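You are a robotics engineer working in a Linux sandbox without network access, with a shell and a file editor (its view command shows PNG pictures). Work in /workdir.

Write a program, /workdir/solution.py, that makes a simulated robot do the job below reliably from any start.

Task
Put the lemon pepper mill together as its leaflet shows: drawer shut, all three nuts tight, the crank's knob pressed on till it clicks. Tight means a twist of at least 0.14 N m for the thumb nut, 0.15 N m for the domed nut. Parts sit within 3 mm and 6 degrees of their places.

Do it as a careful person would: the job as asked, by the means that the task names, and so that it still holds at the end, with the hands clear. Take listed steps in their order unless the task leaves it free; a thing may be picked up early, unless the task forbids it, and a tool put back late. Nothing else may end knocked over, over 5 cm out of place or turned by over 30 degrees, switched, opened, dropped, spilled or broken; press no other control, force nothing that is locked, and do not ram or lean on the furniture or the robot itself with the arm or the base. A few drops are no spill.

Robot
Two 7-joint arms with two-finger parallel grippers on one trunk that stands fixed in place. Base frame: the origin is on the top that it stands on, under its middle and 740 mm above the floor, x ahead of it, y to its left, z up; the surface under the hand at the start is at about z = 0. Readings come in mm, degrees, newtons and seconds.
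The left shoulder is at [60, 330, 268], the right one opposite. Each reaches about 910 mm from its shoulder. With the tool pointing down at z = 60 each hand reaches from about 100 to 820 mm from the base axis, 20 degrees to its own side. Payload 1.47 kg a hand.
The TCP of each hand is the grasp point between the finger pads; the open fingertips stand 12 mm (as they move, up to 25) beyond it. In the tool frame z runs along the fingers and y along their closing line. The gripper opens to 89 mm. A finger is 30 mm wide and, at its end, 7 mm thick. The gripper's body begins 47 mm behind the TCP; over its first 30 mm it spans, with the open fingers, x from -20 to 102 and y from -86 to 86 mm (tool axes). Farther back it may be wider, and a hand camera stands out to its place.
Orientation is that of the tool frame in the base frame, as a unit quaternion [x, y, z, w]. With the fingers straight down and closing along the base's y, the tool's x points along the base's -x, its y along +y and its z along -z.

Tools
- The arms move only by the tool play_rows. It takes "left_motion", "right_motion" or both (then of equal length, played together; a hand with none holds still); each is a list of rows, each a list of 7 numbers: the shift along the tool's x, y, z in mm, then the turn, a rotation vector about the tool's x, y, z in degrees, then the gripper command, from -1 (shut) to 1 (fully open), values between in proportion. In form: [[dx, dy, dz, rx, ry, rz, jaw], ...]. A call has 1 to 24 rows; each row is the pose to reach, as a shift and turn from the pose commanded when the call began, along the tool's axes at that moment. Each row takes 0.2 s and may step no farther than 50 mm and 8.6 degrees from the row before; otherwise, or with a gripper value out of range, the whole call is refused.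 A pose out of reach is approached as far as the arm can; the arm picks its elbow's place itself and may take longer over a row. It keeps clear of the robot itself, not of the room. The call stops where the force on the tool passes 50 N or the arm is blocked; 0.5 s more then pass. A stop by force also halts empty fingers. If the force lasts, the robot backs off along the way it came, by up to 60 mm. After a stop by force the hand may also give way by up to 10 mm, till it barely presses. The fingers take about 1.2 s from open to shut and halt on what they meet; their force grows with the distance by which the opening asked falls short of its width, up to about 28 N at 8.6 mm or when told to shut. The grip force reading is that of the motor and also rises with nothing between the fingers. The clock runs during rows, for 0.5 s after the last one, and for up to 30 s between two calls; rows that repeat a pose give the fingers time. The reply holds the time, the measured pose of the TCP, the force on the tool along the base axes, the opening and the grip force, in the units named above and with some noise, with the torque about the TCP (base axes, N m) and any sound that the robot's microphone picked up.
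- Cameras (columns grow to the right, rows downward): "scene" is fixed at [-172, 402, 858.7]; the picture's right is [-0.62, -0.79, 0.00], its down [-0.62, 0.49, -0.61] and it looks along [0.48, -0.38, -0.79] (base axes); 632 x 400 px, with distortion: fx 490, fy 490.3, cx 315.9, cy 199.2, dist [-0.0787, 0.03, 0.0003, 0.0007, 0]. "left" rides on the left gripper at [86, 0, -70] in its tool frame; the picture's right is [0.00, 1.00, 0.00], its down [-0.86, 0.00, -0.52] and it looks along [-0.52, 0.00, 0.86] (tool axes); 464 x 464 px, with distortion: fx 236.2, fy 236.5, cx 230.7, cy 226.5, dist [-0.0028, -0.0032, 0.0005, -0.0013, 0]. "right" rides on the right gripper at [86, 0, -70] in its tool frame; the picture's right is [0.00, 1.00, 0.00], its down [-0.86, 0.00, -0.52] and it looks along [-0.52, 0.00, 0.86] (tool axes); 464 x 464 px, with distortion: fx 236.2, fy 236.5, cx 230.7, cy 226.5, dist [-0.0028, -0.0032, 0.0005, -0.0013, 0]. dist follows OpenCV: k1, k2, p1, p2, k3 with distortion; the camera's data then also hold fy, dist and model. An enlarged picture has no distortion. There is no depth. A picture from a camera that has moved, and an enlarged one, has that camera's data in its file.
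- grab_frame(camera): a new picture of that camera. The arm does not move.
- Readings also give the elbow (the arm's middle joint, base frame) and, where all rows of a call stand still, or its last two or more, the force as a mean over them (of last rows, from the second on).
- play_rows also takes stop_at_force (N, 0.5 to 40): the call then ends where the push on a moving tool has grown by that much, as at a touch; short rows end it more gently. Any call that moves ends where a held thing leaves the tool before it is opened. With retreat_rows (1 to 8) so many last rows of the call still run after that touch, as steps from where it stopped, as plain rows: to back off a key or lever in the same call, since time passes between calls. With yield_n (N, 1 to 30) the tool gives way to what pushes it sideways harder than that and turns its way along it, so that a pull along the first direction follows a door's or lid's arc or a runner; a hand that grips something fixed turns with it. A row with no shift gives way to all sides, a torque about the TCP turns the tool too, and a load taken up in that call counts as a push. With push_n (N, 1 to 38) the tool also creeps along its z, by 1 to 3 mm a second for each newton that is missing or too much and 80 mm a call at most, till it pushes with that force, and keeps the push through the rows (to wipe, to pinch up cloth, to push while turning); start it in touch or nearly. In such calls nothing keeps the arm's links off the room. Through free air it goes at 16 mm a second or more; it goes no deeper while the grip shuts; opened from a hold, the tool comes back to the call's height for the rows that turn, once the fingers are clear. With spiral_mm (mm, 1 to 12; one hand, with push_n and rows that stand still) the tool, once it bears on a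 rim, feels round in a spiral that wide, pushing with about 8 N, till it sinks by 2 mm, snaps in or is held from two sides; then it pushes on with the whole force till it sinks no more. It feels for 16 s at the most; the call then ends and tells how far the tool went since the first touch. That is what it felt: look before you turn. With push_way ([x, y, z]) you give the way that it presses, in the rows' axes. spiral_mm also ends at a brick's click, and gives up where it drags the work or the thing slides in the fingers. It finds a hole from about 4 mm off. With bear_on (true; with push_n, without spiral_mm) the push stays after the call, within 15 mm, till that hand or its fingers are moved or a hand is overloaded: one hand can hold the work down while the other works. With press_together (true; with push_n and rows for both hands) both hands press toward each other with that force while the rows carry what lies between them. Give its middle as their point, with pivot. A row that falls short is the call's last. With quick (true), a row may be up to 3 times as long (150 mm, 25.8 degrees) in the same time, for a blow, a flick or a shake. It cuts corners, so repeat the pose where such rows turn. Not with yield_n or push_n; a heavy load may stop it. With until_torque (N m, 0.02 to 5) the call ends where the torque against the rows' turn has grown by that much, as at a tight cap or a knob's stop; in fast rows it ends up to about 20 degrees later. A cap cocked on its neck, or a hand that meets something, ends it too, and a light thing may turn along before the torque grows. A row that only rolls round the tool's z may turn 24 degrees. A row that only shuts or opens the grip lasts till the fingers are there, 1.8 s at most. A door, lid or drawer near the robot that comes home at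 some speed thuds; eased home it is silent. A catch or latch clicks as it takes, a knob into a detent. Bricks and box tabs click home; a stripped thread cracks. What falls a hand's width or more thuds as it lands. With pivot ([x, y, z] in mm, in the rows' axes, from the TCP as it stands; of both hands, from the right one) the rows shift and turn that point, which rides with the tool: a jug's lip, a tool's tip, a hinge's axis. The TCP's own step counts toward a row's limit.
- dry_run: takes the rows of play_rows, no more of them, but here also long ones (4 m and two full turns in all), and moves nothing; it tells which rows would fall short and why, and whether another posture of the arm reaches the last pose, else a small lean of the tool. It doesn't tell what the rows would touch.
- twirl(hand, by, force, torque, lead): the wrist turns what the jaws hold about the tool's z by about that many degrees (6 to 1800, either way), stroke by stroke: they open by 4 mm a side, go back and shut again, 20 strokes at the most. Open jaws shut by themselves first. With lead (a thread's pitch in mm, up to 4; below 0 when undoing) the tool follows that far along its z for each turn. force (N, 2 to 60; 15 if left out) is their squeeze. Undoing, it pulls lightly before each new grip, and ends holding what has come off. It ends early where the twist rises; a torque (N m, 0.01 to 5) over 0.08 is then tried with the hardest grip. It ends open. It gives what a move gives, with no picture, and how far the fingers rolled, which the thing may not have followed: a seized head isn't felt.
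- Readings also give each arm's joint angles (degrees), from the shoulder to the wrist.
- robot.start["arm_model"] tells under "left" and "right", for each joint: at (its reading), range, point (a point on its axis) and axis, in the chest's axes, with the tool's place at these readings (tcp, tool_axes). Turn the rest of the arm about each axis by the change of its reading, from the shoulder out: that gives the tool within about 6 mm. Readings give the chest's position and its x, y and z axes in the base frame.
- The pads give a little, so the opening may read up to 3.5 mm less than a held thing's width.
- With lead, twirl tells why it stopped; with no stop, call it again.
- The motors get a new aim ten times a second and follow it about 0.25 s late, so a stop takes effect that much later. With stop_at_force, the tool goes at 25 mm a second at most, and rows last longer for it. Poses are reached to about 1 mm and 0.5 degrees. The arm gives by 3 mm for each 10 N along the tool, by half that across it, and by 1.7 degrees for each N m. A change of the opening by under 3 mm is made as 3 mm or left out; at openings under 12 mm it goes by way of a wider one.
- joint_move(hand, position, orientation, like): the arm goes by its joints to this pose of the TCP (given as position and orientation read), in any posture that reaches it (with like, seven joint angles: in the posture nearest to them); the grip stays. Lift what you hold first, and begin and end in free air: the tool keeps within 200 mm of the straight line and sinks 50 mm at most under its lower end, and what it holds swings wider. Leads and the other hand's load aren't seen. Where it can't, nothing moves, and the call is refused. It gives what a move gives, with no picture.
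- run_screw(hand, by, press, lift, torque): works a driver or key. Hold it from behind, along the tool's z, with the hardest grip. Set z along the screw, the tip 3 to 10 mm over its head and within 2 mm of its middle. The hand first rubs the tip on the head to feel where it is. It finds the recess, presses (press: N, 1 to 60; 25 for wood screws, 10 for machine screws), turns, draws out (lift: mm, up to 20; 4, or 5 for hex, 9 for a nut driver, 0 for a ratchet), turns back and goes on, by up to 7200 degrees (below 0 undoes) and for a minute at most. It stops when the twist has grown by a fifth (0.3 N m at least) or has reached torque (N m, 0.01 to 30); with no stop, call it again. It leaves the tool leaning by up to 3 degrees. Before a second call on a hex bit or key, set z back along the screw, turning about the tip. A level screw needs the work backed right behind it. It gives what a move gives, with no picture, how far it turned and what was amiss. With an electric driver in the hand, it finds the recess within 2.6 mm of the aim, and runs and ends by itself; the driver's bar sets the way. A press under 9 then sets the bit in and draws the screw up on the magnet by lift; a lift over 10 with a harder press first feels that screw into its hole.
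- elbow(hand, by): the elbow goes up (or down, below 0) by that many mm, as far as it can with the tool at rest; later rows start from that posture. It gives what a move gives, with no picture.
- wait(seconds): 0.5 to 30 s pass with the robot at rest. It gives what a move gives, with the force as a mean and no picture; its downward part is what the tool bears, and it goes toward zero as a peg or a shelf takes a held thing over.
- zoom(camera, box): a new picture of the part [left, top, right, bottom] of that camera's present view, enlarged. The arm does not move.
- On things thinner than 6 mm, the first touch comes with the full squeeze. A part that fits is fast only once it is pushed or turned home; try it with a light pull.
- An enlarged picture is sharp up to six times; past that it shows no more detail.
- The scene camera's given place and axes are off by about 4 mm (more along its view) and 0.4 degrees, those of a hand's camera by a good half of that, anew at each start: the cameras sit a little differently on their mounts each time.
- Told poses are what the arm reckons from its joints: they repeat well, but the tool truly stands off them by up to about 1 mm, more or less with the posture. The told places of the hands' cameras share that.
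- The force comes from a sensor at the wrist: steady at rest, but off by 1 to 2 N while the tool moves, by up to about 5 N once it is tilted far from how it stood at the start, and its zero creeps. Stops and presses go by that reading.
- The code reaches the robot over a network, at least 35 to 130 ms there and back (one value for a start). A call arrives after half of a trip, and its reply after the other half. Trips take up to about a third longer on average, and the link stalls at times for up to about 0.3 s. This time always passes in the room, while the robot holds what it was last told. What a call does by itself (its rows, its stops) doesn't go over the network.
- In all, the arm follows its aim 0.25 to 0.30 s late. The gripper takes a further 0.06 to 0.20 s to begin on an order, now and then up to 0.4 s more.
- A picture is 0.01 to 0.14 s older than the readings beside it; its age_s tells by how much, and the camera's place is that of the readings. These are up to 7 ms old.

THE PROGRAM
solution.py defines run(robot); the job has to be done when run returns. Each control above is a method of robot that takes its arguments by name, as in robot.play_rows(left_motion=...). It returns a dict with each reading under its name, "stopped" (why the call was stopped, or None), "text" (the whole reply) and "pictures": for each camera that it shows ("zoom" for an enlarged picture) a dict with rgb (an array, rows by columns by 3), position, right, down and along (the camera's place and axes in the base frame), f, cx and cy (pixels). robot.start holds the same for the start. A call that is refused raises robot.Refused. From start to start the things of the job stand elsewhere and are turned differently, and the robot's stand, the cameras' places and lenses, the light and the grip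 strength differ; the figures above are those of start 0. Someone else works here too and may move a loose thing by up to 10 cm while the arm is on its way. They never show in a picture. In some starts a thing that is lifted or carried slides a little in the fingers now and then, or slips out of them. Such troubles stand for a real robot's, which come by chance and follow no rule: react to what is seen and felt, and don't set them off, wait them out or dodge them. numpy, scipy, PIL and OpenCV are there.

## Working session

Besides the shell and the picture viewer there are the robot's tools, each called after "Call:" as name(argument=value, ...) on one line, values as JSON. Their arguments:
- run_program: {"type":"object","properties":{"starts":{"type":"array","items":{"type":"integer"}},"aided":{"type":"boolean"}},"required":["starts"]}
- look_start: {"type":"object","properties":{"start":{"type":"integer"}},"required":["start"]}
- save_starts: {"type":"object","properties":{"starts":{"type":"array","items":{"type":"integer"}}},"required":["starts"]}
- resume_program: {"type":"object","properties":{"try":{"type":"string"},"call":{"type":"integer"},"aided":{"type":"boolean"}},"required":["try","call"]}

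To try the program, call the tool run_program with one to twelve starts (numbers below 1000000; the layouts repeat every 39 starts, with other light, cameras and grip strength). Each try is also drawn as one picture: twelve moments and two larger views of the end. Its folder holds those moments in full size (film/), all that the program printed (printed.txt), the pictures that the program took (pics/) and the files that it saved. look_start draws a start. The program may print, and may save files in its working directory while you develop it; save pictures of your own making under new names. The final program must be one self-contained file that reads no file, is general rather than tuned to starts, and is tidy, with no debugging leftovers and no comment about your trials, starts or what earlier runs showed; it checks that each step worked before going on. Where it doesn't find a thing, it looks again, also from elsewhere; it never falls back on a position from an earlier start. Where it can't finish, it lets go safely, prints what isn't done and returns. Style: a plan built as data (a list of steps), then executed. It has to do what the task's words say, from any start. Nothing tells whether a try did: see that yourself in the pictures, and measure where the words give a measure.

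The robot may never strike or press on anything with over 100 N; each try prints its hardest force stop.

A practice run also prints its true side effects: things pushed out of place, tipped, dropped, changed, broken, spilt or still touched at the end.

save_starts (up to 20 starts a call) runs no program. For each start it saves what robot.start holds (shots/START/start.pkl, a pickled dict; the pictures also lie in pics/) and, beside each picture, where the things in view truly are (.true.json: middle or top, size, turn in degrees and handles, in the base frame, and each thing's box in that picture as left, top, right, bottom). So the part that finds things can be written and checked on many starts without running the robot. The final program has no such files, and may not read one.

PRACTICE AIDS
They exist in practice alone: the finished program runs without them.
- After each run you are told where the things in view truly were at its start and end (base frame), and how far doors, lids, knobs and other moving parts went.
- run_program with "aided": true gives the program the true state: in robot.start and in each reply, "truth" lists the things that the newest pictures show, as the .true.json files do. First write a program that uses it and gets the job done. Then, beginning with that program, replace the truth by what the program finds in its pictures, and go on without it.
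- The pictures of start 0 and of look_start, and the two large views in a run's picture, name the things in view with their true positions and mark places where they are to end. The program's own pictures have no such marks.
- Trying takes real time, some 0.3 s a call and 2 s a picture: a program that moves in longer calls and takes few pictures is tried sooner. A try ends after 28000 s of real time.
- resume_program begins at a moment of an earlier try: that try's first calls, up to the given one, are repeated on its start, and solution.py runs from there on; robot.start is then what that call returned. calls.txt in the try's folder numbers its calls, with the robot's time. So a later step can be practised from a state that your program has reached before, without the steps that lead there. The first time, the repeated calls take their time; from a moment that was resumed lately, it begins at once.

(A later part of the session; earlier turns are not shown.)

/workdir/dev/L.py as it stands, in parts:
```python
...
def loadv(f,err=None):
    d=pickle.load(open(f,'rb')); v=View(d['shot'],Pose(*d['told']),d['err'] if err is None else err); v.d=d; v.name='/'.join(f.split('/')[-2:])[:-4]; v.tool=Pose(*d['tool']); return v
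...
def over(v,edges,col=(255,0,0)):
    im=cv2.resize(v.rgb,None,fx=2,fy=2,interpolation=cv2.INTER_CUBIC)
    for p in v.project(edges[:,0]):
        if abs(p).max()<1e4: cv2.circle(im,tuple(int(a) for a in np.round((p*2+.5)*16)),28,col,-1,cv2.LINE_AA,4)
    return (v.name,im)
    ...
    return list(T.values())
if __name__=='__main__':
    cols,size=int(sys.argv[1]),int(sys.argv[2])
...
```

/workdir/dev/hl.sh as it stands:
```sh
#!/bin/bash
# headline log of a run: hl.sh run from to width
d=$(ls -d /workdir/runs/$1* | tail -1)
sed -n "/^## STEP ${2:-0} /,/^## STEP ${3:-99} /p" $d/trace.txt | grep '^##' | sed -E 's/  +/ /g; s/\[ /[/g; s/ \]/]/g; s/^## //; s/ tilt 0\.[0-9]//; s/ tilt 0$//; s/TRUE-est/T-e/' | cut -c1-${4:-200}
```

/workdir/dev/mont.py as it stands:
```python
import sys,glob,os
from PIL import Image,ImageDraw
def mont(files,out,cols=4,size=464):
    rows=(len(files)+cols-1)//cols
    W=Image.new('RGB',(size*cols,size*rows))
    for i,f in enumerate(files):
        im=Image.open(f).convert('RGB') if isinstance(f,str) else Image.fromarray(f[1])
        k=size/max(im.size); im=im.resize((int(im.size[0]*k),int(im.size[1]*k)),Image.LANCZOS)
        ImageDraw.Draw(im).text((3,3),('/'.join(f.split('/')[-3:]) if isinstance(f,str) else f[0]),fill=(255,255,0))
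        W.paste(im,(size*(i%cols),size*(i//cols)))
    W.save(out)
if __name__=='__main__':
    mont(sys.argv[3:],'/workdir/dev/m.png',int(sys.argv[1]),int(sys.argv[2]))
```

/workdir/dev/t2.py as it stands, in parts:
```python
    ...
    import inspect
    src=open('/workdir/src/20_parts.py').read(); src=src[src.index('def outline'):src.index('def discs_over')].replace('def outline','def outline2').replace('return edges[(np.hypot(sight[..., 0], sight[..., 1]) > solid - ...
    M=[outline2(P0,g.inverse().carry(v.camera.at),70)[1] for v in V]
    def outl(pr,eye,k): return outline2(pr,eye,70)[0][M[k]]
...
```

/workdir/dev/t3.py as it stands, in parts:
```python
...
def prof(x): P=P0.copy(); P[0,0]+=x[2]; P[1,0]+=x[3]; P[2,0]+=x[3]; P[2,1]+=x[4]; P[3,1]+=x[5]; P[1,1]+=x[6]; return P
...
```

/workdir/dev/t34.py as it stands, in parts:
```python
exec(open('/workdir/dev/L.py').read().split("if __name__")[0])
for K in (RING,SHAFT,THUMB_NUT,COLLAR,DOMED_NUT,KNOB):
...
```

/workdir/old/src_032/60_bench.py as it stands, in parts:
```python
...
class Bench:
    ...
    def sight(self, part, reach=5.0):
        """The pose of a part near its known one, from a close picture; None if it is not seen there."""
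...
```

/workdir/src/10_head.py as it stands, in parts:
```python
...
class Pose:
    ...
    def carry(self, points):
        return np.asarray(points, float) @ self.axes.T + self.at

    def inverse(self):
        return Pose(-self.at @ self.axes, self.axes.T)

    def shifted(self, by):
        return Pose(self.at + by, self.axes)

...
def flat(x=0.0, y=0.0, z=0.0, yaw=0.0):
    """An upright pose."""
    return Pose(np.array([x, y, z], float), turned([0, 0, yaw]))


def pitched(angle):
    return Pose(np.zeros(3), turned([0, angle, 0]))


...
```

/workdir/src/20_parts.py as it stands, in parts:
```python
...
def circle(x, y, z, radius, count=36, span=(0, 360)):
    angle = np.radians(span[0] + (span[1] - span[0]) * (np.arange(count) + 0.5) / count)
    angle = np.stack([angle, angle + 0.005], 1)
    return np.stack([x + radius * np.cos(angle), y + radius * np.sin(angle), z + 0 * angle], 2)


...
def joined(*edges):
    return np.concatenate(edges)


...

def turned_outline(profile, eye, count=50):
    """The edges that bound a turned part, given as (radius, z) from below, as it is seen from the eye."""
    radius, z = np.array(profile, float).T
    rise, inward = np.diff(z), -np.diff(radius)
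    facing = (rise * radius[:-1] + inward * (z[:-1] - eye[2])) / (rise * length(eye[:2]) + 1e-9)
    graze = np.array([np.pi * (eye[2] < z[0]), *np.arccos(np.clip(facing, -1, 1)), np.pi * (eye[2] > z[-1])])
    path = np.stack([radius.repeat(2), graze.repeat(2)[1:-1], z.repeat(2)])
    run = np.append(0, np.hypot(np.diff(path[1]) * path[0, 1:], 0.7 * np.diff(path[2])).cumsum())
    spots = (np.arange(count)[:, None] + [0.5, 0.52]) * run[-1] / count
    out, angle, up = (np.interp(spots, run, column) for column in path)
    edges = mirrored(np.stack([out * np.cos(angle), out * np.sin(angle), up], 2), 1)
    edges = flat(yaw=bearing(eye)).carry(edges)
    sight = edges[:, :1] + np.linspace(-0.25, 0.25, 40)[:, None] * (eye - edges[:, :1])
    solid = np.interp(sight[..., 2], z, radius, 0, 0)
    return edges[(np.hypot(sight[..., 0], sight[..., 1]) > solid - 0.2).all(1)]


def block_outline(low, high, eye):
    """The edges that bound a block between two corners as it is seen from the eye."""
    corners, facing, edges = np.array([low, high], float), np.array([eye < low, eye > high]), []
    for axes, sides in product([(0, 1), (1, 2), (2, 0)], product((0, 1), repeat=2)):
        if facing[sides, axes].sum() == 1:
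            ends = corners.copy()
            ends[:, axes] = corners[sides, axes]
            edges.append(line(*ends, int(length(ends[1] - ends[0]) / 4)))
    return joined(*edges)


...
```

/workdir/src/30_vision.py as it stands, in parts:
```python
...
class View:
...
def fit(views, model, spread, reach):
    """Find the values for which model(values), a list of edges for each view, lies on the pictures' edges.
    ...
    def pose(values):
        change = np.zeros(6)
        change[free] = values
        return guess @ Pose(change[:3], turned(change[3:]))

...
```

Call:
run_program(starts=[1,2,3,4], aided=true)

```text
start 1: the program ran to its end; ended at 367 s after 240 calls; force stops 0; side effects: none; picture: runs/047_start1/film.png
truly, at the start (base frame, mm): mill box middle [372.0, 94.0, 44.0], turned -115.0 degrees; mill drawer middle [404.0, 297.0, 20.0], turned 95.0 degrees; ring burr middle [224.0, -35.0, 14.0], turned 55.0 degrees; burr shaft middle [274.0, 230.0, 46.0], turned -117.0 degrees; copper hopper middle [293.0, 400.0, 18.0], turned 12.0 degrees; setting collar middle [297.0, -180.0, 7.0], turned 90.0 degrees; crank middle [404.0, -64.0, 12.0], turned -87.0 degrees; thumb nut middle [293.0, -124.0, 8.0], turned 13.0 degrees; thumb nut middle [130.0, -246.0, 8.0], turned -83.0 degrees; domed nut middle [431.0, -150.0, 10.0], turned -21.0 degrees; crank knob middle [303.0, -41.0, 17.0], turned 77.0 degrees; leaflet middle [581.0, 116.0, 133.0], turned -92.0 degrees; juice glass middle [350.0, -310.0, 31.0], turned -90.0 degrees; large cone middle [260.0, -360.0, 28.0], turned -90.0 degrees
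truly, at the end (base frame, mm): mill box middle [372.0, 94.0, 44.0], turned -115.0 degrees; mill drawer middle [404.0, 297.0, 20.0], turned 95.0 degrees; ring burr middle [224.0, -35.0, 14.0], turned 55.0 degrees; burr shaft middle [274.0, 230.0, 46.0], turned -117.0 degrees; copper hopper middle [293.0, 400.0, 18.0], turned 12.0 degrees; setting collar middle [297.0, -180.0, 7.0], turned 90.0 degrees; crank middle [404.0, -64.0, 12.0], turned -87.0 degrees; thumb nut middle [293.0, -124.0, 8.0], turned 13.0 degrees; thumb nut middle [164.0, -210.0, 10.0], turned -106.0 degrees; domed nut middle [431.0, -150.0, 10.0], turned -21.0 degrees; crank knob middle [303.0, -41.0, 17.0], turned 77.0 degrees
Trying to tip first thumb nut: the first thumb nut is not where it was.
Trying to tip first thumb nut: the first thumb nut is not where it was.
Not done: tip first thumb nut; photo; survey; stand up first thumb nut.

start 2: the program ran to its end; ended at 422 s after 263 calls; force stops 0; side effects: none; picture: runs/047_start2/film.png
truly, at the start (base frame, mm): mill box middle [361.0, 25.0, 44.0], turned -62.0 degrees; mill drawer middle [307.0, 224.0, 20.0], turned -6.0 degrees; ring burr middle [226.0, 218.0, 14.0], turned 94.0 degrees; burr shaft middle [194.0, 299.0, 46.0], turned -60.0 degrees; copper hopper middle [433.0, 210.0, 18.0], turned -95.0 degrees; setting collar middle [478.0, -230.0, 7.0], turned 14.0 degrees; crank middle [172.0, -187.0, 12.0], turned -127.0 degrees; thumb nut middle [172.0, 76.0, 8.0], turned 175.0 degrees; thumb nut middle [363.0, -101.0, 8.0], turned 125.0 degrees; domed nut middle [112.0, 22.0, 10.0], turned 125.0 degrees; crank knob middle [238.0, -69.0, 17.0], turned 146.0 degrees; leaflet middle [606.0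, 69.0, 133.0], turned -93.0 degrees; juice glass middle [350.0, -360.0, 31.0], turned -90.0 degrees
truly, at the end (base frame, mm): mill box middle [361.0, 25.0, 44.0], turned -62.0 degrees; mill drawer middle [309.0, 225.0, 20.0], turned -5.0 degrees; ring burr middle [150.0, 182.0, 14.0], turned 101.0 degrees; burr shaft middle [194.0, 299.0, 46.0], turned -60.0 degrees; copper hopper middle [433.0, 210.0, 18.0], turned -95.0 degrees; setting collar middle [478.0, -230.0, 7.0], turned 14.0 degrees; crank middle [172.0, -187.0, 12.0], turned -127.0 degrees; thumb nut middle [172.0, 76.0, 8.0], turned 175.0 degrees; thumb nut middle [363.0, -101.0, 8.0], turned 125.0 degrees; domed nut middle [112.0, 22.0, 10.0], turned 125.0 degrees; crank knob middle [238.0, -69.0, 17.0], turned 146.0 degrees; juice glass middle [350.0, -360.0, 31.0], turned -90.0 degrees; spouted juice bowl middle [388.0, -475.0, 20.0], turned -90.0 degrees; juicer base middle [331.0, -625.0, 54.0], turned -90.0 degrees; large cone middle [260.0, -410.0, 28.0], turned -90.0 degrees; drip coaster middle [240.0, -500.0, 8.0], turned -90.0 degrees
Trying to tip ring burr: the ring burr is not where it was put.
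Trying to tip ring burr: the ring burr is nowhere to be seen.
Not done: tip ring burr; photo; survey; stand up ring burr.

start 3: the program ran to its end; ended at 506 s after 346 calls; force stops 0; side effects: none; picture: runs/047_start3/film.png
truly, at the start (base frame, mm): mill box middle [248.0, 512.0, 44.0], turned 71.0 degrees; mill drawer middle [250.0, 743.0, 20.0], turned 69.0 degrees; ring burr middle [142.0, 654.0, 14.0], turned -119.0 degrees; burr shaft middle [356.0, 381.0, 46.0], turned 156.0 degrees; copper hopper middle [407.0, 611.0, 18.0], turned -72.0 degrees; setting collar middle [439.0, 288.0, 7.0], turned -158.0 degrees; crank middle [428.0, 454.0, 12.0], turned 59.0 degrees; thumb nut middle [277.0, 331.0, 8.0], turned -153.0 degrees; thumb nut middle [374.0, 166.0, 8.0], turned -17.0 degrees; domed nut middle [294.0, 240.0, 10.0], turned -150.0 degrees; crank knob middle [504.0, 288.0, 17.0], turned 153.0 degrees; juice glass middle [350.0, 90.0, 31.0], turned -90.0 degrees; spouted juice bowl middle [388.0, -25.0, 20.0], turned -90.0 degrees; leaflet middle [597.0, 564.0, 133.0], turned -92.0 degrees; leaflet middle [609.0, -175.0, 133.0], turned -90.0 degrees; juicer base middle [331.0, -175.0, 54.0], turned -90.0 degrees
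truly, at the end (base frame, mm): mill box middle [248.0, 512.0, 44.0], turned 71.0 degrees; mill drawer middle [250.0, 743.0, 20.0], turned 69.0 degrees; ring burr middle [142.0, 654.0, 14.0], turned -119.0 degrees; burr shaft middle [355.0, 333.0, 9.0], turned -159.0 degrees; copper hopper middle [407.0, 611.0, 18.0], turned -72.0 degrees; setting collar middle [439.0, 288.0, 7.0], turned -158.0 degrees; crank middle [428.0, 454.0, 12.0], turned 59.0 degrees; thumb nut middle [277.0, 331.0, 8.0], turned -153.0 degrees; thumb nut middle [374.0, 166.0, 8.0], turned -17.0 degrees; domed nut middle [294.0, 240.0, 10.0], turned -150.0 degrees; crank knob middle [527.0, 224.0, 14.0], turned -140.0 degrees; leaflet middle [597.0, 564.0, 133.0], turned -92.0 degrees
Trying to survey: the knob is nowhere to be seen.
Trying to survey: the knob is nowhere to be seen.
Not done: survey; stand up shaft; stand up knob.

start 4: the program ran to its end; ended at 622 s after 385 calls; force stops 0; side effects: none; picture: runs/047_start4/film.png
truly, at the start (base frame, mm): mill box middle [364.0, 93.0, 44.0], turned 72.0 degrees; mill drawer middle [78.0, 195.0, 20.0], turned -60.0 degrees; ring burr middle [155.0, 73.0, 14.0], turned -42.0 degrees; burr shaft middle [418.0, 250.0, 46.0], turned -1.0 degrees; copper hopper middle [366.0, 353.0, 18.0], turned 24.0 degrees; setting collar middle [387.0, -39.0, 7.0], turned -1.0 degrees; crank middle [280.0, -44.0, 12.0], turned -162.0 degrees; thumb nut middle [213.0, -293.0, 8.0], turned 67.0 degrees; thumb nut middle [415.0, -163.0, 8.0], turned 78.0 degrees; domed nut middle [220.0, -190.0, 10.0], turned -16.0 degrees; crank knob middle [348.0, -178.0, 17.0], turned -70.0 degrees; leaflet middle [559.0, 50.0, 133.0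], turned -90.0 degrees; juice glass middle [300.0, -360.0, 31.0], turned -90.0 degrees
truly, at the end (base frame, mm):
```

```bash
cd /workdir; for s in 1 2 3 4; do echo == $s; dev/hl.sh 047_start$s 1 99 170 | grep -v "^find \(hop\|draw\|crank \[\|mill\)" | awk '!/^find/ || n++<0' ; done
```

```text
== 1
STEP 1 tip first thumb nut t: 170.7 cpu 11
take first thumb nut left (0, 0) lean 35 cost 6.5
fit first thumb nut 0 [129.69 -246.51 0.] yaw 0.0 q 1.00 n 56 moved [0.43 0.58 0.] TRUE [130.0, -246.0, 8.0] -83.0 0
fit first thumb nut 0 [129.95 -246.86 0.] yaw 0.0 q 1.00 n 56 moved [0.26 -0.35 0.] TRUE [131.0, -246.0, 8.0] -83.0 0
DRY left 12 [111.59 -200.74 20.55] yaw -165.0 tilt 54.7 stretch 536 roll -119 left hand would fall short: row 11, 12 (row 11: the arm would meet the other arm; short by 1
DRY left 12 [111.59 -185.74 20.55] yaw -165.0 tilt 54.7 stretch 522 roll -119 left hand would fall short: row 11, 12 (row 11: the arm would meet the other arm; short by 1
DRY left 12 [96.59 -185.74 20.55] yaw -165.0 tilt 54.7 stretch 526 roll -121 left hand would fall short: row 11, 12 (row 11: the arm would meet the other arm; short by 17
DRY left 11 [126.59 -185.74 20.55] yaw -165.0 tilt 54.7 stretch 518 roll -118 left hand would fall short: row 10, 11 (row 10: the arm would meet the other arm; short by 1
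DRY left 13 [81.59 -185.74 20.55] yaw -165.0 tilt 54.7 stretch 531 roll -122 left hand would fall short: row 12, 13 (row 12: the arm would meet the other arm; short by 19
fit first thumb nut 1 [163.35 -209.66 0.] yaw 164.6 q 0.78 n 156 moved [-1.65 0.34 0.] TRUE [164.0, -210.0, 10.0] -106.0 90
x tipped first thumb nut 1
take first thumb nut left (-5, 0) lean 35 cost 5.2
fit first thumb nut 1 [164.89 -212.12 0.] yaw 177.5 q 0.53 n 152 moved [1.54 -2.47 0.] TRUE [164.0, -210.0, 10.0] -106.0 90
TROUBLE tip first thumb nut the first thumb nut is not where it was
fit box 0 [371.94 94.19 0.] yaw -114.7 q 0.99 n 136 moved [0.1 0.96 0.] TRUE [372.0, 94.0, 44.0] -115.0 0
made out first thumb nut 1 [0.46 0.74 0.32]
fit first thumb nut 1 [163.29 -208.99 0.] yaw 164.6 q 0.74 n 100 moved [0. 0. 0.] TRUE [164.0, -210.0, 10.0] -106.0 90
take first thumb nut left (-5, 0) lean 35 cost 5.2
fit first thumb nut 1 [164.72 -211.95 0.] yaw 177.1 q 0.51 n 152 moved [1.43 -2.96 0.] TRUE [164.0, -210.0, 10.0] -106.0 90
TROUBLE tip first thumb nut the first thumb nut is not where it was
== 2
STEP 1 tip ring burr t: 160.8 cpu 11
take ring burr right (0, 0) lean 35 cost 7.9
fit ring burr 0 [226.21 218.06 0.] yaw 0.0 q 0.79 n 72 moved [-0.1 -0.26 0.] TRUE [226.0, 218.0, 14.0] 94.0 0
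fit ring burr 0 [224.13 217.76 0.] yaw 0.0 q 0.68 n 72 moved [-2.08 -0.3 0.] TRUE [226.0, 218.0, 14.0] 94.0 0
fit ring burr 1 [150.1 174.54 0.] yaw 0.0 q 0.90 n 136 moved [0.1 -5.46 0.] TRUE [150.0, 174.0, 22.0] 90.0 90
x tipped ring burr 1
take ring burr right (-5, 0) lean 35 cost 5.2
fit ring burr 1 [150.35 174.23 0.] yaw 0.0 q 0.81 n 136 moved [0.24 -0.32 0.] TRUE [150.0, 174.0, 22.0] 90.0 90
fit ring burr 1 [150.23 172.65 0.] yaw -9.9 q 0.75 n 136 moved [-0.11 -1.57 0.] TRUE [150.0, 174.0, 22.0] 90.0 90
fit ring burr 2 [149.74 181.7 0.] yaw 0.0 q 0.50 n 72 moved [-0.26 1.7 0.] TRUE [150.0, 182.0, 14.0] 101.0 180
made out ring burr 0 [0.57 0.28 0.49]
fit ring burr 0 [149.89 181.58 0.] yaw 0.0 q 0.57 n 72 moved [0. 0. 0.] TRUE [150.0, 182.0, 14.0] 101.0 180
TROUBLE tip ring burr the ring burr is not where it was put
fit box 0 [360.69 25.27 0.] yaw -61.5 q 1.00 n 136 moved [0.05 0. 0.] TRUE [361.0, 25.0, 44.0] -62.0 0
made out ring burr 0 [0.58 0.25 0.5]
fit ring burr 0 [149.81 181.24 0.] yaw 0.0 q 0.58 n 72 moved [0. 0. 0.] TRUE [150.0, 182.0, 14.0] 101.0 180
made out ring burr 1 [0.18 0.25 0.12]
fit ring burr 1 [431.02 -447.86 0.] yaw 43.1 q 0.25 n 80 moved [0. 0. 0.] TRUE [150.0, 182.0, 14.0] 101.0 180
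made out ring burr 0 [0.41 0.38 0.31]
fit ring burr 0 [349.1 -361.6 0.] yaw 124.0 q 0.41 n 72 moved [0. 0. 0.] TRUE [150.0, 182.0, 14.0] 101.0 180
made out ring burr 2 [0.29 0.28 0.5]
fit ring burr 2 [149.7 181.32 0.] yaw 144.0 q 0.50 n 72 moved [0. 0. 0.] TRUE [150.0, 182.0, 14.0] 101.0 180
TROUBLE tip ring burr the ring burr is nowhere to be seen
== 3
STEP 1 tip shaft t: 127.5 cpu 10
take shaft left (0, 0) lean 35 cost 5.0
fit shaft 0 [356.06 379.77 0.] yaw -22.8 q 0.74 n 90 moved [-3.36 0.53 0.] TRUE [356.0, 381.0, 46.0] 156.0 0
take shaft left (0, 0) lean 35 cost 5.0
fit shaft 0 [356.03 379.59 0.] yaw -23.5 q 0.78 n 90 moved [-0.03 -0.18 0.] TRUE [356.0, 381.0, 46.0] 156.0 0
fit shaft 0 [354.26 383.91 0.] yaw -24.7 q 0.94 n 68 moved [-1.77 4.32 0.] TRUE [356.0, 381.0, 46.0] 156.0 0
fit shaft 1 [355.74 334.01 0.] yaw 76.8 q 0.66 n 94 moved [-4.26 4.01 0.] TRUE [355.0, 333.0, 9.0] -159.0 98
x tipped shaft 1
STEP 2 photo t: 162.4 cpu 12
fit shaft 1 [355.31 331.77 0.] yaw 76.9 q 0.53 n 80 moved [-0.44 -2.24 0.] TRUE [355.0, 333.0, 9.0] -159.0 98
fit shaft 1 [356.08 333.85 0.] yaw 77.0 q 0.68 n 82 moved [0.34 -0.16 0.] TRUE [355.0, 333.0, 9.0] -159.0 98
fit shaft 1 [356.33 334.44 0.] yaw 76.8 q 0.49 n 94 moved [0.59 0.43 0.] TRUE [355.0, 333.0, 9.0] -159.0 98
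fit shaft 1 [355.77 334.29 0.] yaw 77.2 q 0.51 n 98 moved [0.03 0.28 0.] TRUE [355.0, 333.0, 9.0] -159.0 98
STEP 3 tip knob t: 181.6 cpu 14
take knob left (0, 0) lean 35 cost 5.9
fit knob 0 [504.55 287.2 0.] yaw 0.0 q 1.00 n 90 moved [0.03 -0.82 0.] TRUE [504.0, 288.0, 17.0] 153.0 0
fit knob 0 [503.97 287.03 0.] yaw 0.0 q 0.76 n 96 moved [-0.58 -0.17 0.] TRUE [504.0, 287.0, 17.0] 153.0 0
fit knob 1 [526.59 224.37 0.] yaw 164.7 q 0.62 n 90 moved [1.59 -0.63 0.] TRUE [527.0, 224.0, 14.0] -140.0 79
x tipped knob 1
STEP 4 photo t: 215.2 cpu 15
fit knob 1 [527.23 224.23 0.] yaw 164.6 q 0.55 n 92 moved [0.65 -0.14 0.] TRUE [527.0, 224.0, 14.0] -140.0 79
fit knob 1 [527.77 224.91 0.] yaw 168.4 q 0.58 n 100 moved [1.18 0.54 0.] TRUE [527.0, 224.0, 14.0] -140.0 79
fit knob 1 [526.33 225.06 0.] yaw 167.0 q 0.60 n 92 moved [-0.25 0.68 0.] TRUE [527.0, 224.0, 14.0] -140.0 79
fit knob 1 [526.26 224.25 0.] yaw 162.9 q 0.73 n 94 moved [-0.32 -0.13 0.] TRUE [527.0, 224.0, 14.0] -140.0 79
STEP 5 survey t: 242.4 cpu 17
fit box 0 [247.86 512.59 0.] yaw 70.6 q 0.99 n 133 moved [-0.04 0.11 0.] TRUE [248.0, 512.0, 44.0] 71.0 0
made out knob 1 [0.36 0.63]
fit knob 1 [527.55 224.65 0.] yaw 165.9 q 0.63 n 100 moved [0. 0. 0.] TRUE [527.0, 224.0, 14.0] -140.0 79
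TROUBLE survey the knob is nowhere to be seen
fit box 0 [247.92 512.45 0.] yaw 70.5 q 0.97 n 136 moved [0.06 -0.14 0.] TRUE [248.0, 512.0, 44.0] 71.0 0
made out knob 1 [0.27 0.62]
fit knob 1 [527.48 224.38 0.] yaw 165.7 q 0.62 n 100 moved [0. 0. 0.] TRUE [527.0, 224.0, 14.0] -140.0 79
made out knob 1 [0.27 0.33]
fit knob 1 [314.99 504.52 74.] yaw -19.2 q 0.33 n 100 moved [0. 0. 0.] TRUE [527.0, 224.0, 14.0] -140.0 79
made out knob 0 [0.27 0.25]
fit knob 0 [281.79 479.98 74.] yaw -148.0 q 0.27 n 48 moved [0. 0. 0.] TRUE [527.0, 224.0, 14.0] -140.0 79
TROUBLE survey the knob is nowhere to be seen
== 4
STEP 1 tip domed nut t: 173.6 cpu 11
take domed nut right (0, 0) lean 35 cost 5.4
fit domed nut 0 [220.34 -189.8 0.] yaw 0.0 q 0.70 n 100 moved [0.63 0.08 0.] TRUE [220.0, -190.0, 10.0] -16.0 0
fit domed nut 0 [219.87 -189.92 0.] yaw 0.0 q 0.83 n 100 moved [-0.47 -0.13 0.] TRUE [219.0, -190.0, 10.0] -22.0 0
fit domed nut 1 [239.9 -181.16 0.] yaw -77.2 q 0.74 n 100 moved [-0.1 -1.16 0.] TRUE [240.0, -181.0, 11.0] 14.0 90
x tipped domed nut 1
STEP 2 photo t: 205.1 cpu 12
fit domed nut 1 [240.09 -181.18 0.] yaw -76.1 q 0.69 n 100 moved [0.19 -0.03 0.] TRUE [240.0, -181.0, 11.0] 14.0 90
fit domed nut 1 [239.43 -181.54 0.] yaw -77.6 q 0.69 n 100 moved [-0.46 -0.39 0.] TRUE [240.0, -181.0, 11.0] 14.0 90
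fit domed nut 1 [239.79 -182.12 0.] yaw -75.4 q 0.77 n 100 moved [-0.11 -0.97 0.] TRUE [240.0, -181.0, 11.0] 14.0 90
fit domed nut 1 [240.3 -181.72 0.] yaw -76.4 q 0.72 n 100 moved [0.41 -0.57 0.] TRUE [240.0, -181.0, 11.0] 14.0 90
STEP 3 tip collar t: 234.2 cpu 14
take collar right (0, 0) lean -55 cost 8.7
fit collar 0 [387.34 -38.96 0.] yaw 0.0 q 0.98 n 64 moved [0.97 0.24 0.] TRUE [387.0, -39.0, 7.0] -1.0 0
fit collar 0 [387.25 -38.17 0.] yaw 0.0 q 0.97 n 64 moved [-0.09 0.78 0.] TRUE [386.0, -39.0, 7.0] -3.0 1
fit collar 1 [377.91 -92.32 0.] yaw -67.9 q 0.48 n 164 moved [2.91 -2.32 0.] TRUE [376.0, -91.0, 14.0] -151.0 90
made out collar 1 [0.49 0.9]
fit collar 1 [376.98 -89.7 0.] yaw 118.8 q 0.90 n 100 moved [0. 0. 0.] TRUE [376.0, -91.0, 14.0] -151.0 90
x tipped collar 1
STEP 4 photo t: 285.7 cpu 22
fit collar 1 [376.96 -89.92 0.] yaw 119.1 q 0.85 n 100 moved [-0.02 -0.22 0.] TRUE [376.0, -91.0, 14.0] -151.0 90
fit collar 1 [376.24 -90.04 0.] yaw 118.6 q 0.91 n 164 moved [-0.74 -0.34 0.] TRUE [376.0, -91.0, 14.0] -151.0 90
fit collar 1 [376.82 -91.17 0.] yaw 119.5 q 0.69 n 100 moved [-0.16 -1.48 0.] TRUE [376.0, -91.0, 14.0] -151.0 90
STEP 5 survey t: 305.5 cpu 23
fit box 0 [364.25 93.1 0.] yaw 72.1 q 1.00 n 132 moved [-0.23 0.23 0.] TRUE [364.0, 93.0, 44.0] 72.0 0
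made out domed nut 1 [0.48 0.74]
fit domed nut 1 [239.77 -182.1 0.] yaw -75.9 q 0.74 n 100 moved [0. 0. 0.] TRUE [240.0, -181.0, 11.0] 14.0 90
made out collar 1 [0.36 0.98]
fit collar 1 [376.75 -91.45 0.] yaw 118.3 q 0.98 n 100 moved [0. 0. 0.] TRUE [376.0, -91.0, 14.0] -151.0 90
STEP 6 stand up domed nut t: 431.4 cpu 50
take domed nut right (1, 0) lean -55 cost 9.3
fit domed nut 1 [239.9 -181.26 0.] yaw -76.8 q 0.82 n 100 moved [0.13 0.84 0.] TRUE [240.0, -181.0, 11.0] 14.0 90
fit domed nut 1 [240.36 -180.95 0.] yaw -76.7 q 0.74 n 100 moved [0.46 0.31 0.] TRUE [240.0, -181.0, 11.0] 14.0 90
fit domed nut 0 [239.81 -194.1 0.] yaw -77.0 q 0.74 n 100 moved [-0.19 0.9 0.] TRUE [240.0, -195.0, 10.0] 35.0 0
made out domed nut 0 [0.84 0.58]
fit domed nut 0 [240.02 -194.79 0.] yaw -77.0 q 0.84 n 80 moved [0. 0. 0.] TRUE [240.0, -195.0, 10.0] 35.0 0
STEP 7 stand up collar t: 498.2 cpu 58
take collar right (0, 0) lean 0 cost 3.0
fit collar 1 [377.01 -91.49 0.] yaw 119.1 q 0.69 n 100 moved [0.26 -0.04 0.] TRUE [376.0, -91.0, 14.0] -151.0 90
fit collar 1 [377.58 -91.35 0.] yaw 125.4 q 0.61 n 100 moved [0.57 0.15 0.] TRUE [376.0, -91.0, 14.0] -151.0 90
fit collar 1 [374.19 -91.48 0.] yaw 179.2 q 0.68 n 100 moved [-0.81 -1.48 0.] TRUE [373.0, -91.0, 14.0] -91.0 90
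take collar right (5, 0) lean 35 cost 9.7
fit collar 1 [370.89 -90.53 0.] yaw -172.8 q 0.57 n 164 moved [-3.3 0.95 0.] TRUE [373.0, -91.0, 14.0] -91.0 90
take collar right (5, 0) lean 35 cost 7.5
fit collar 1 [369.86 -92.2 0.] yaw 172.2 q 0.63 n 164 moved [-1.03 -1.67 0.] TRUE [373.0, -91.0, 14.0] -91.0 90
DRY right 15 [352.1 -89.77 28.55] yaw 172.2 tilt 55.0 stretch 229 roll 79 right hand would fall short: row 14 (row 14: the arm would meet the robot's body; short by 71.0 
take collar left (1, 0) lean -55 cost 15.7
fit collar 1 [373.18 -91.5 0.] yaw 179.1 q 0.94 n 164 moved [3.32 0.7 0.] TRUE [373.0, -91.0, 14.0] -91.0 90
take collar left (5, 0) lean 35 cost 9.7
fit collar 1 [372.13 -91.17 0.] yaw 176.7 q 0.62 n 164 moved [-1.05 0.33 0.] TRUE [373.0, -91.0, 14.0] -91.0 90
fit collar 1 [369.53 -92.63 0.] yaw 162.5 q 0.59 n 164 moved [-2.6 -1.46 0.] TRUE [373.0, -91.0, 14.0] -93.0 90
fit collar 0 [164.59 -118.57 0.] yaw 176.6 q 1.00 n 64 moved [-0.41 1.43 0.] TRUE None None None
made out collar 0 [1. 0.38]
fit collar 0 [164.16 -118.71 0.] yaw 176.6 q 1.00 n 64 moved [0. 0. 0.] TRUE None None None
```

```bash
cd /workdir && for s in 1 2 3 4; do echo == $s; grep -A2 "^PIC" runs/047_start$s/trace.txt | grep "^PIC\|## fit" | awk '/^PIC/{p=$2} /## fit/{printf "%s:%s%s%s ", p,$3,$4,$5}'; echo; done
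```

```text
== 1
v023_measure:firstthumbnut v024_measure:firstthumbnut v025_measure:firstthumbnut v026_measure:firstthumbnut v027_measure:box0[371.94 v042_make_out:firstthumbnut v043_measure:firstthumbnut 
== 2
v023_measure:ringburr0 v024_measure:ringburr0 v025_measure:ringburr1 v026_measure:ringburr1 v027_measure:ringburr1 v028_measure:ringburr2 v029_make_out:ringburr0 v030_measure:box0[360.69 v045_make_out:ringburr0 v046_make_out:ringburr1 v047_make_out:ringburr0 v048_make_out:ringburr2 
== 3
v019_measure:shaft0[356.06 v020_measure:shaft0[356.03 v021_measure:shaft0[354.26 v022_measure:shaft1[355.74 v023_measure:shaft1[355.31 v024_measure:shaft1[356.08 v025_measure:shaft1[356.33 v026_measure:shaft1[355.77 v027_measure:knob0[504.55 v028_measure:knob0[503.97 v029_measure:knob1[526.59 v030_measure:knob1[527.23 v031_measure:knob1[527.77 v032_measure:knob1[526.33 v033_measure:knob1[526.26 v034_measure:box0[247.86 v049_make_out:knob1[527.55 v050_measure:box0[247.92 v065_make_out:knob1[527.48 v066_make_out:knob1[314.99 v067_make_out:knob0[281.79 
== 4
v023_measure:domednut0 v024_measure:domednut0 v025_measure:domednut1 v026_measure:domednut1 v027_measure:domednut1 v028_measure:domednut1 v029_measure:domednut1 v030_measure:collar0[387.34 v031_measure:collar0[387.25 v032_measure:collar1[377.91 v033_make_out:collar1[376.98 v034_measure:collar1[376.96 v035_measure:collar1[376.24 v036_measure:collar1[376.82 v037_measure:box0[364.25 v052_make_out:domednut1 v053_make_out:collar1[376.75 v054_measure:domednut1 v055_measure:domednut1 v056_measure:domednut0 v057_make_out:domednut0 v058_measure:collar1[377.01 v059_measure:collar1[377.58 v060_measure:collar1[374.19 v061_measure:collar1[370.89 v062_measure:collar1[369.86 v063_measure:collar1[373.18 v064_measure:collar1[372.13 v065_measure:collar1[369.53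 v066_measure:collar0[ v067_make_out:collar0[ 
```

```bash
cd /workdir && R=runs/047_start; python3 dev/L.py 4 400 ${R}1/v02[56]* ${R}1/v042* ${R}2/v029* ${R}2/v02[46]* ${R}3/v02[345]* ${R}3/v03[012]* ${R}4/v02[68]* ${R}4/v036* ${R}4/v064*
```

```text
(no output)
```

View /workdir/dev/m.png

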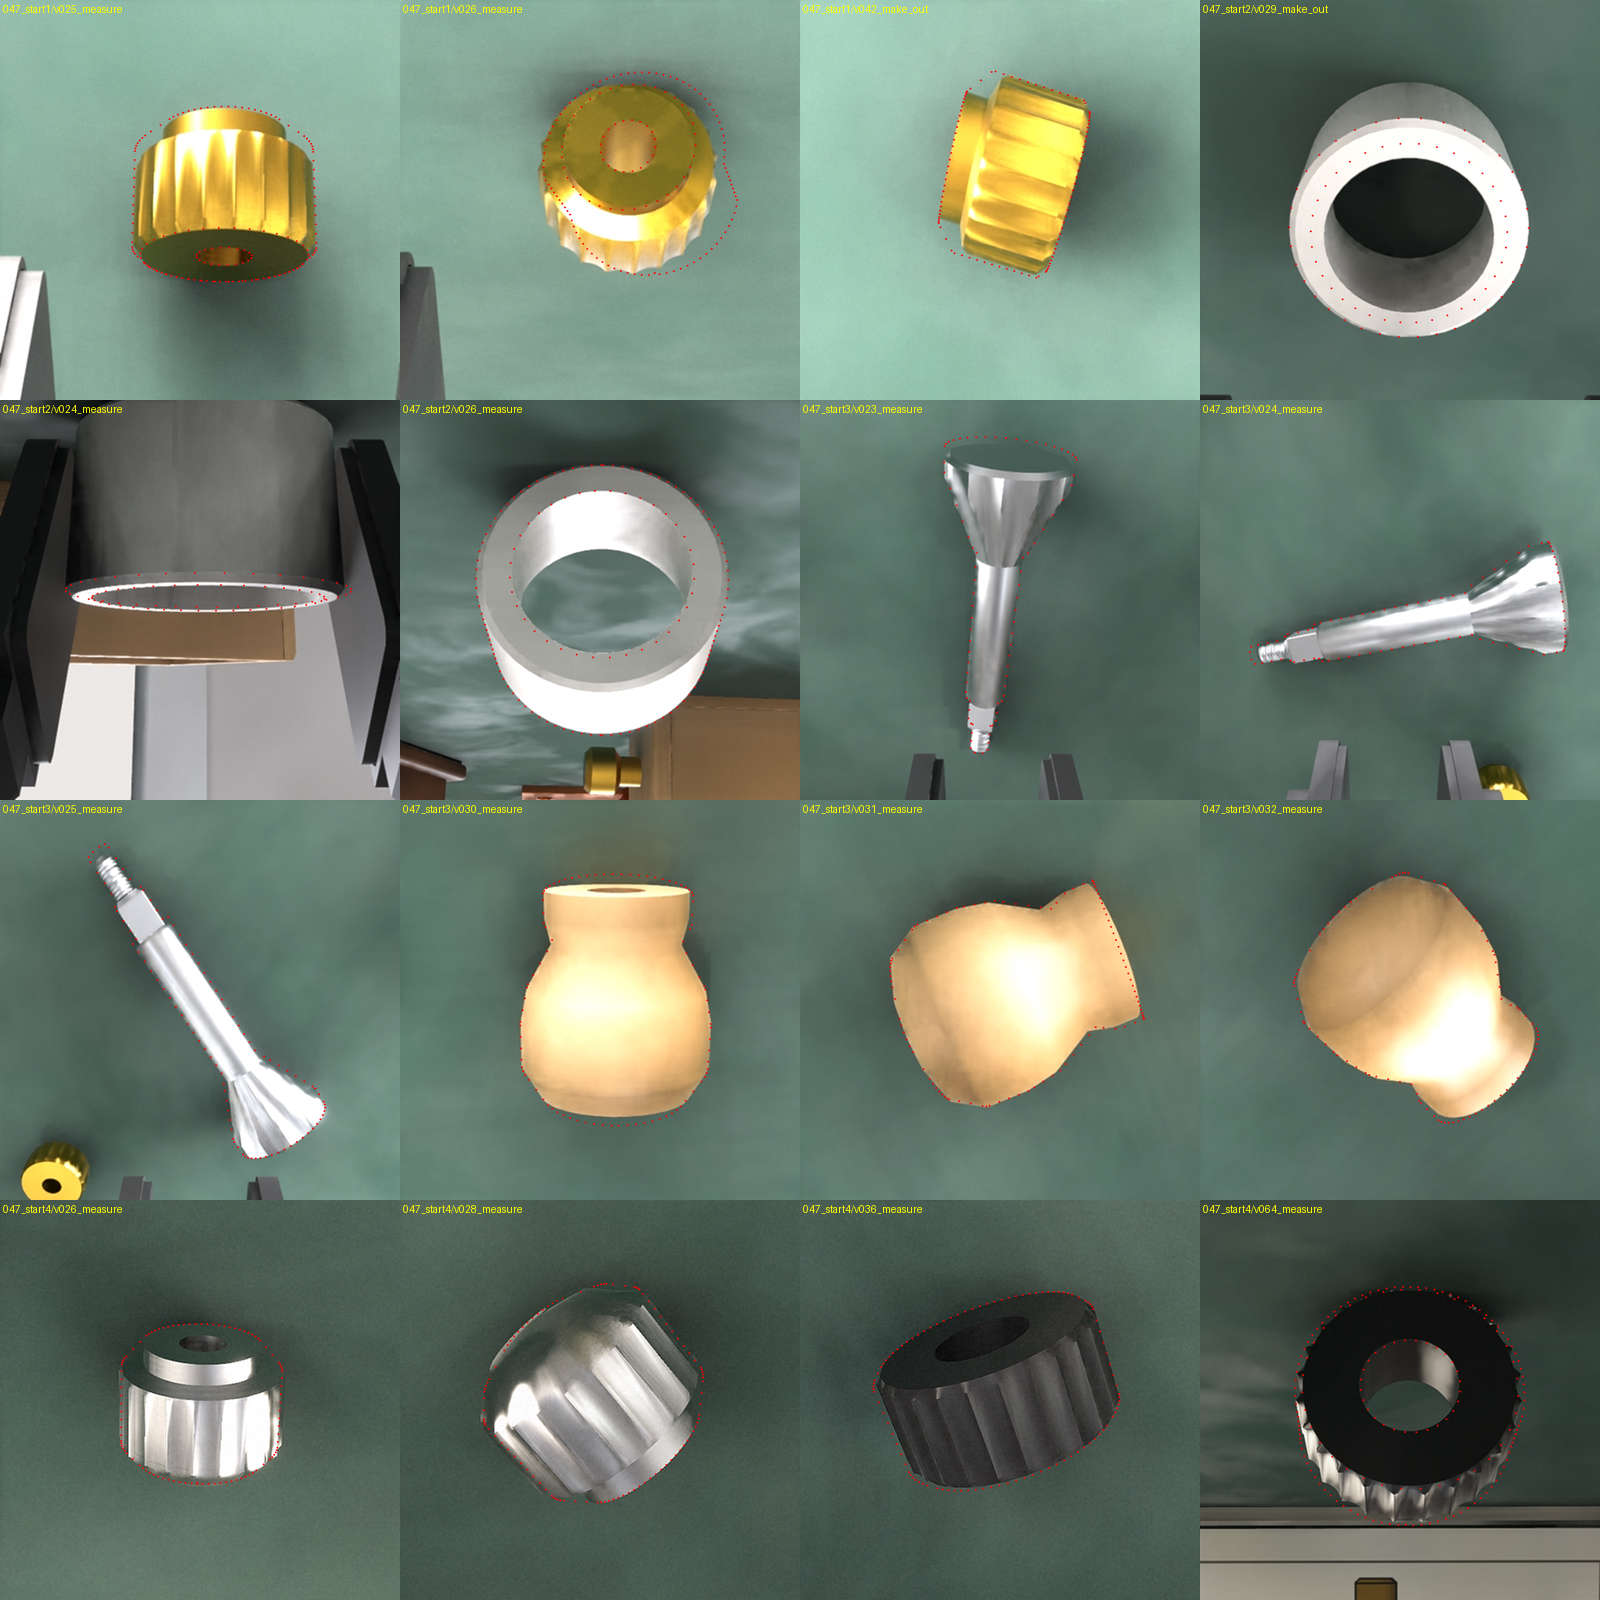

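```bash
cd /workdir && cat > dev/t38.py <<'EOF'
exec(open('/workdir/dev/L.py').read().split("if __name__")[0])
R='/workdir/runs/047_start'
def V(s,ns): return [loadv(glob.glob(R+'%d/v%03d_*'%(s,n))[0]) for n in ns]
ims=[]
def go(name,views,pose,pitch,zc,h,prof,p0,sp):
    p0=np.array(p0,float); n=len(p0); base=np.zeros(n+3+2*len(views)); base[:n]=p0
    for it in range(3):
        def model(v):
            v=base+v; out=[]
            for k,view in enumerate(views):
                P=pose.shifted([*v[n+3+2*k:n+5+2*k],zc+v[n]])@flat(yaw=v[n+2])@pitched(pitch+v[n+1])@flat(z=-h/2)
                eye=P.inverse().carry(view.camera.at)
                e,m=outl(prof(*v[:n]),eye)
                M.setdefault(k,m); out.append(P.carry(e[M[k]]))
            return out
        M={}
        d,q=fit(views,model,list(sp)+[.3,1,3]+[1.5]*(2*len(views)),1.5); E=model(d); base=base+d
    print(name,'q %.2f'%q,base[:n],'zc %.2f pitch %.1f'%(zc+base[n],pitch+base[n+1]),base[n+2:]); print(np.array(prof(*base[:n])).round(1).tolist())
    for v,e in list(zip(views,E))[:3]: ims.append(over(v,e))
import inspect
src=open('/workdir/src/20_parts.py').read(); a=src.index('def turned_outline'); b=src.index('def block_outline')
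exec(src[a:b].replace('turned_outline','outl').replace('return edges[(np.hypot(sight[..., 0], sight[..., 1]) > solid - 0.2).all(1)]','return edges,(np.hypot(sight[..., 0], sight[..., 1]) > solid - 0.2).all(1)').replace('count=50','count=100'))
go('thumb',V(1,[25,42]),flat(163.3,-209.3,0,164.6),90,10.4,16,lambda r0,z0,R,c:((r0,0),(r0,z0),(R-c,z0+.1),(R,z0+c),(R,15),(10,16)),(7.7,3,10.7,1),(1,1,1,.5))
go('dome',V(4,[25,26,27,28,29,52,54]),flat(239.9,-181.5,0,-76.5),90,11.1,20,lambda r0,z0,R,c,z1,r2,z2,r3,z3:((r0,0),(r0,z0),(R-c,z0+.1),(R,z0+c),(R,z1),(r2,z2),(r3,z3),(1,20)),(8.5,3,11.6,1,15,9.5,17.3,5,19.3),(1,1,1,.5,.5,.3,.5,.3,.5))
go('collar',V(4,[33,34,35,36,53,58]),flat(376.8,-90.7,0,119),90,14.3,14,lambda R,c:((R-c,0),(R,c),(R,14-c),(R-c,14)),(14.8,1),(1,.5))
go('shaft',V(3,[23,24,25,26,22]),flat(355.7,333.5,0,77),98,9.2,93,lambda R,z0,r1,z1,r2,r3,r4,h:((R-1,0),(R,1),(R,z0),(r1,z1),(r2,z1+.5),(r2,70),(r3,70.1),(r3,82),(r4,82.1),(r4,h)),(14.6,3,6,24,5.5,4.5,2.8,92.6),(1,1,.5,1,1,1,1,1))
go('knob',V(3,[30,31,32,33,49,65]),flat(527,224.4,0,165),79,14,34,lambda a,b,c,d,e,f,g,h,i,j,k,l,m:((a,0),(a,b),(c,d),(e,f),(g,h),(g,i),(j,k),(l,m)),(11,4,9.5,7.2,13.8,14.6,15,20.3,27.2,12,32.2,5,34.2),[.5]*13)
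for v in V(2,[29,45]):
    def model(x): return [flat(149.9+x[0],181.4+x[1]).carry(joined(circle(0,0,28,15.4+x[2]),circle(0,0,27,22)))]
    print(fit([v],model,[1,1,1],1.0))
for v in V(1,[26]):
    P=lambda x:flat(163.3+x[0],-209.3+x[1],10.3,164.6)@pitched(90)@flat(z=-8)
    def model(x): return [P(x).carry(joined(circle(0,0,0,8+x[2]),circle(0,0,0,3.3+x[3])))]
    print(fit([v],model,[1,1,1,1],2.0))
mont(ims,'/workdir/dev/m.png',5,320)
EOF
python3 dev/t38.py
```

```text
thumb q 0.98 [ 7.58  3.85 10.84  0.82] zc 10.53 pitch 90.1 [-0.2   0.2  -0.45 -0.03  0.09]
[[7.6, 0.0], [7.6, 3.8], [10.0, 3.9], [10.8, 4.7], [10.8, 15.0], [10.0, 16.0]]
dome q 0.78 [ 8.27  3.89 11.15  0.05 14.52  9.24 17.22  7.32 18.82] zc 10.98 pitch 87.8 [-0.26  0.42  0.76  0.49  0.48  0.76 -0.08  0.3  -0.21  0.57 -0.02  0.39 -0.56  0.44  0.66]
[[8.3, 0.0], [8.3, 3.9], [11.1, 4.0], [11.2, 3.9], [11.2, 14.5], [9.2, 17.2], [7.3, 18.8], [1.0, 20.0]]
collar q 0.96 [14.86  1.06] zc 14.59 pitch 90.1 [-0.4   0.07  0.89  0.22  0.76 -0.48  0.61 -0.19 -0.54  0.04 -0.67  0.06 -0.68]
[[13.8, 0.0], [14.9, 1.1], [14.9, 12.9], [13.8, 14.0]]
shaft q 0.69 [15.03  4.11  6.07 23.93  6.01  4.72  2.63 91.45] zc 8.07 pitch 98.2 [-0.08 -0.14 -0.45 -0.31 -0.1  -0.16 -0.34  0.16 -0.58 -0.51 -1.1 ]
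[[14.0, 0.0], [15.0, 1.0], [15.0, 4.1], [6.1, 23.9], [6.0, 24.4], [6.0, 70.0], [4.7, 70.1], [4.7, 82.0], [2.6, 82.1], [2.6, 91.5]]
knob q 1.00 [11.02  3.98 10.13  8.08 14.05 15.05 15.03 19.92 27.   11.99 32.07  5.03 34.19] zc 13.89 pitch 79.1 [ 0.05 -0.06 -0.07 -0.13  0.32 -0.18  0.33 -0.33  0.01 -0.04  0.31 -0.09  0.07]
[[11.0, 0.0], [11.0, 4.0], [10.1, 8.1], [14.0, 15.0], [15.0, 19.9], [15.0, 27.0], [12.0, 32.1], [5.0, 34.2]]
(array([0.01, 0.13, 0.06]), np.float64(0.9861111111111112))
(array([-0.09, -0.16,  0.07]), np.float64(1.0))
(array([ 0.17, -0.71,  0.55,  0.09]), np.float64(0.7361111111111112))
```

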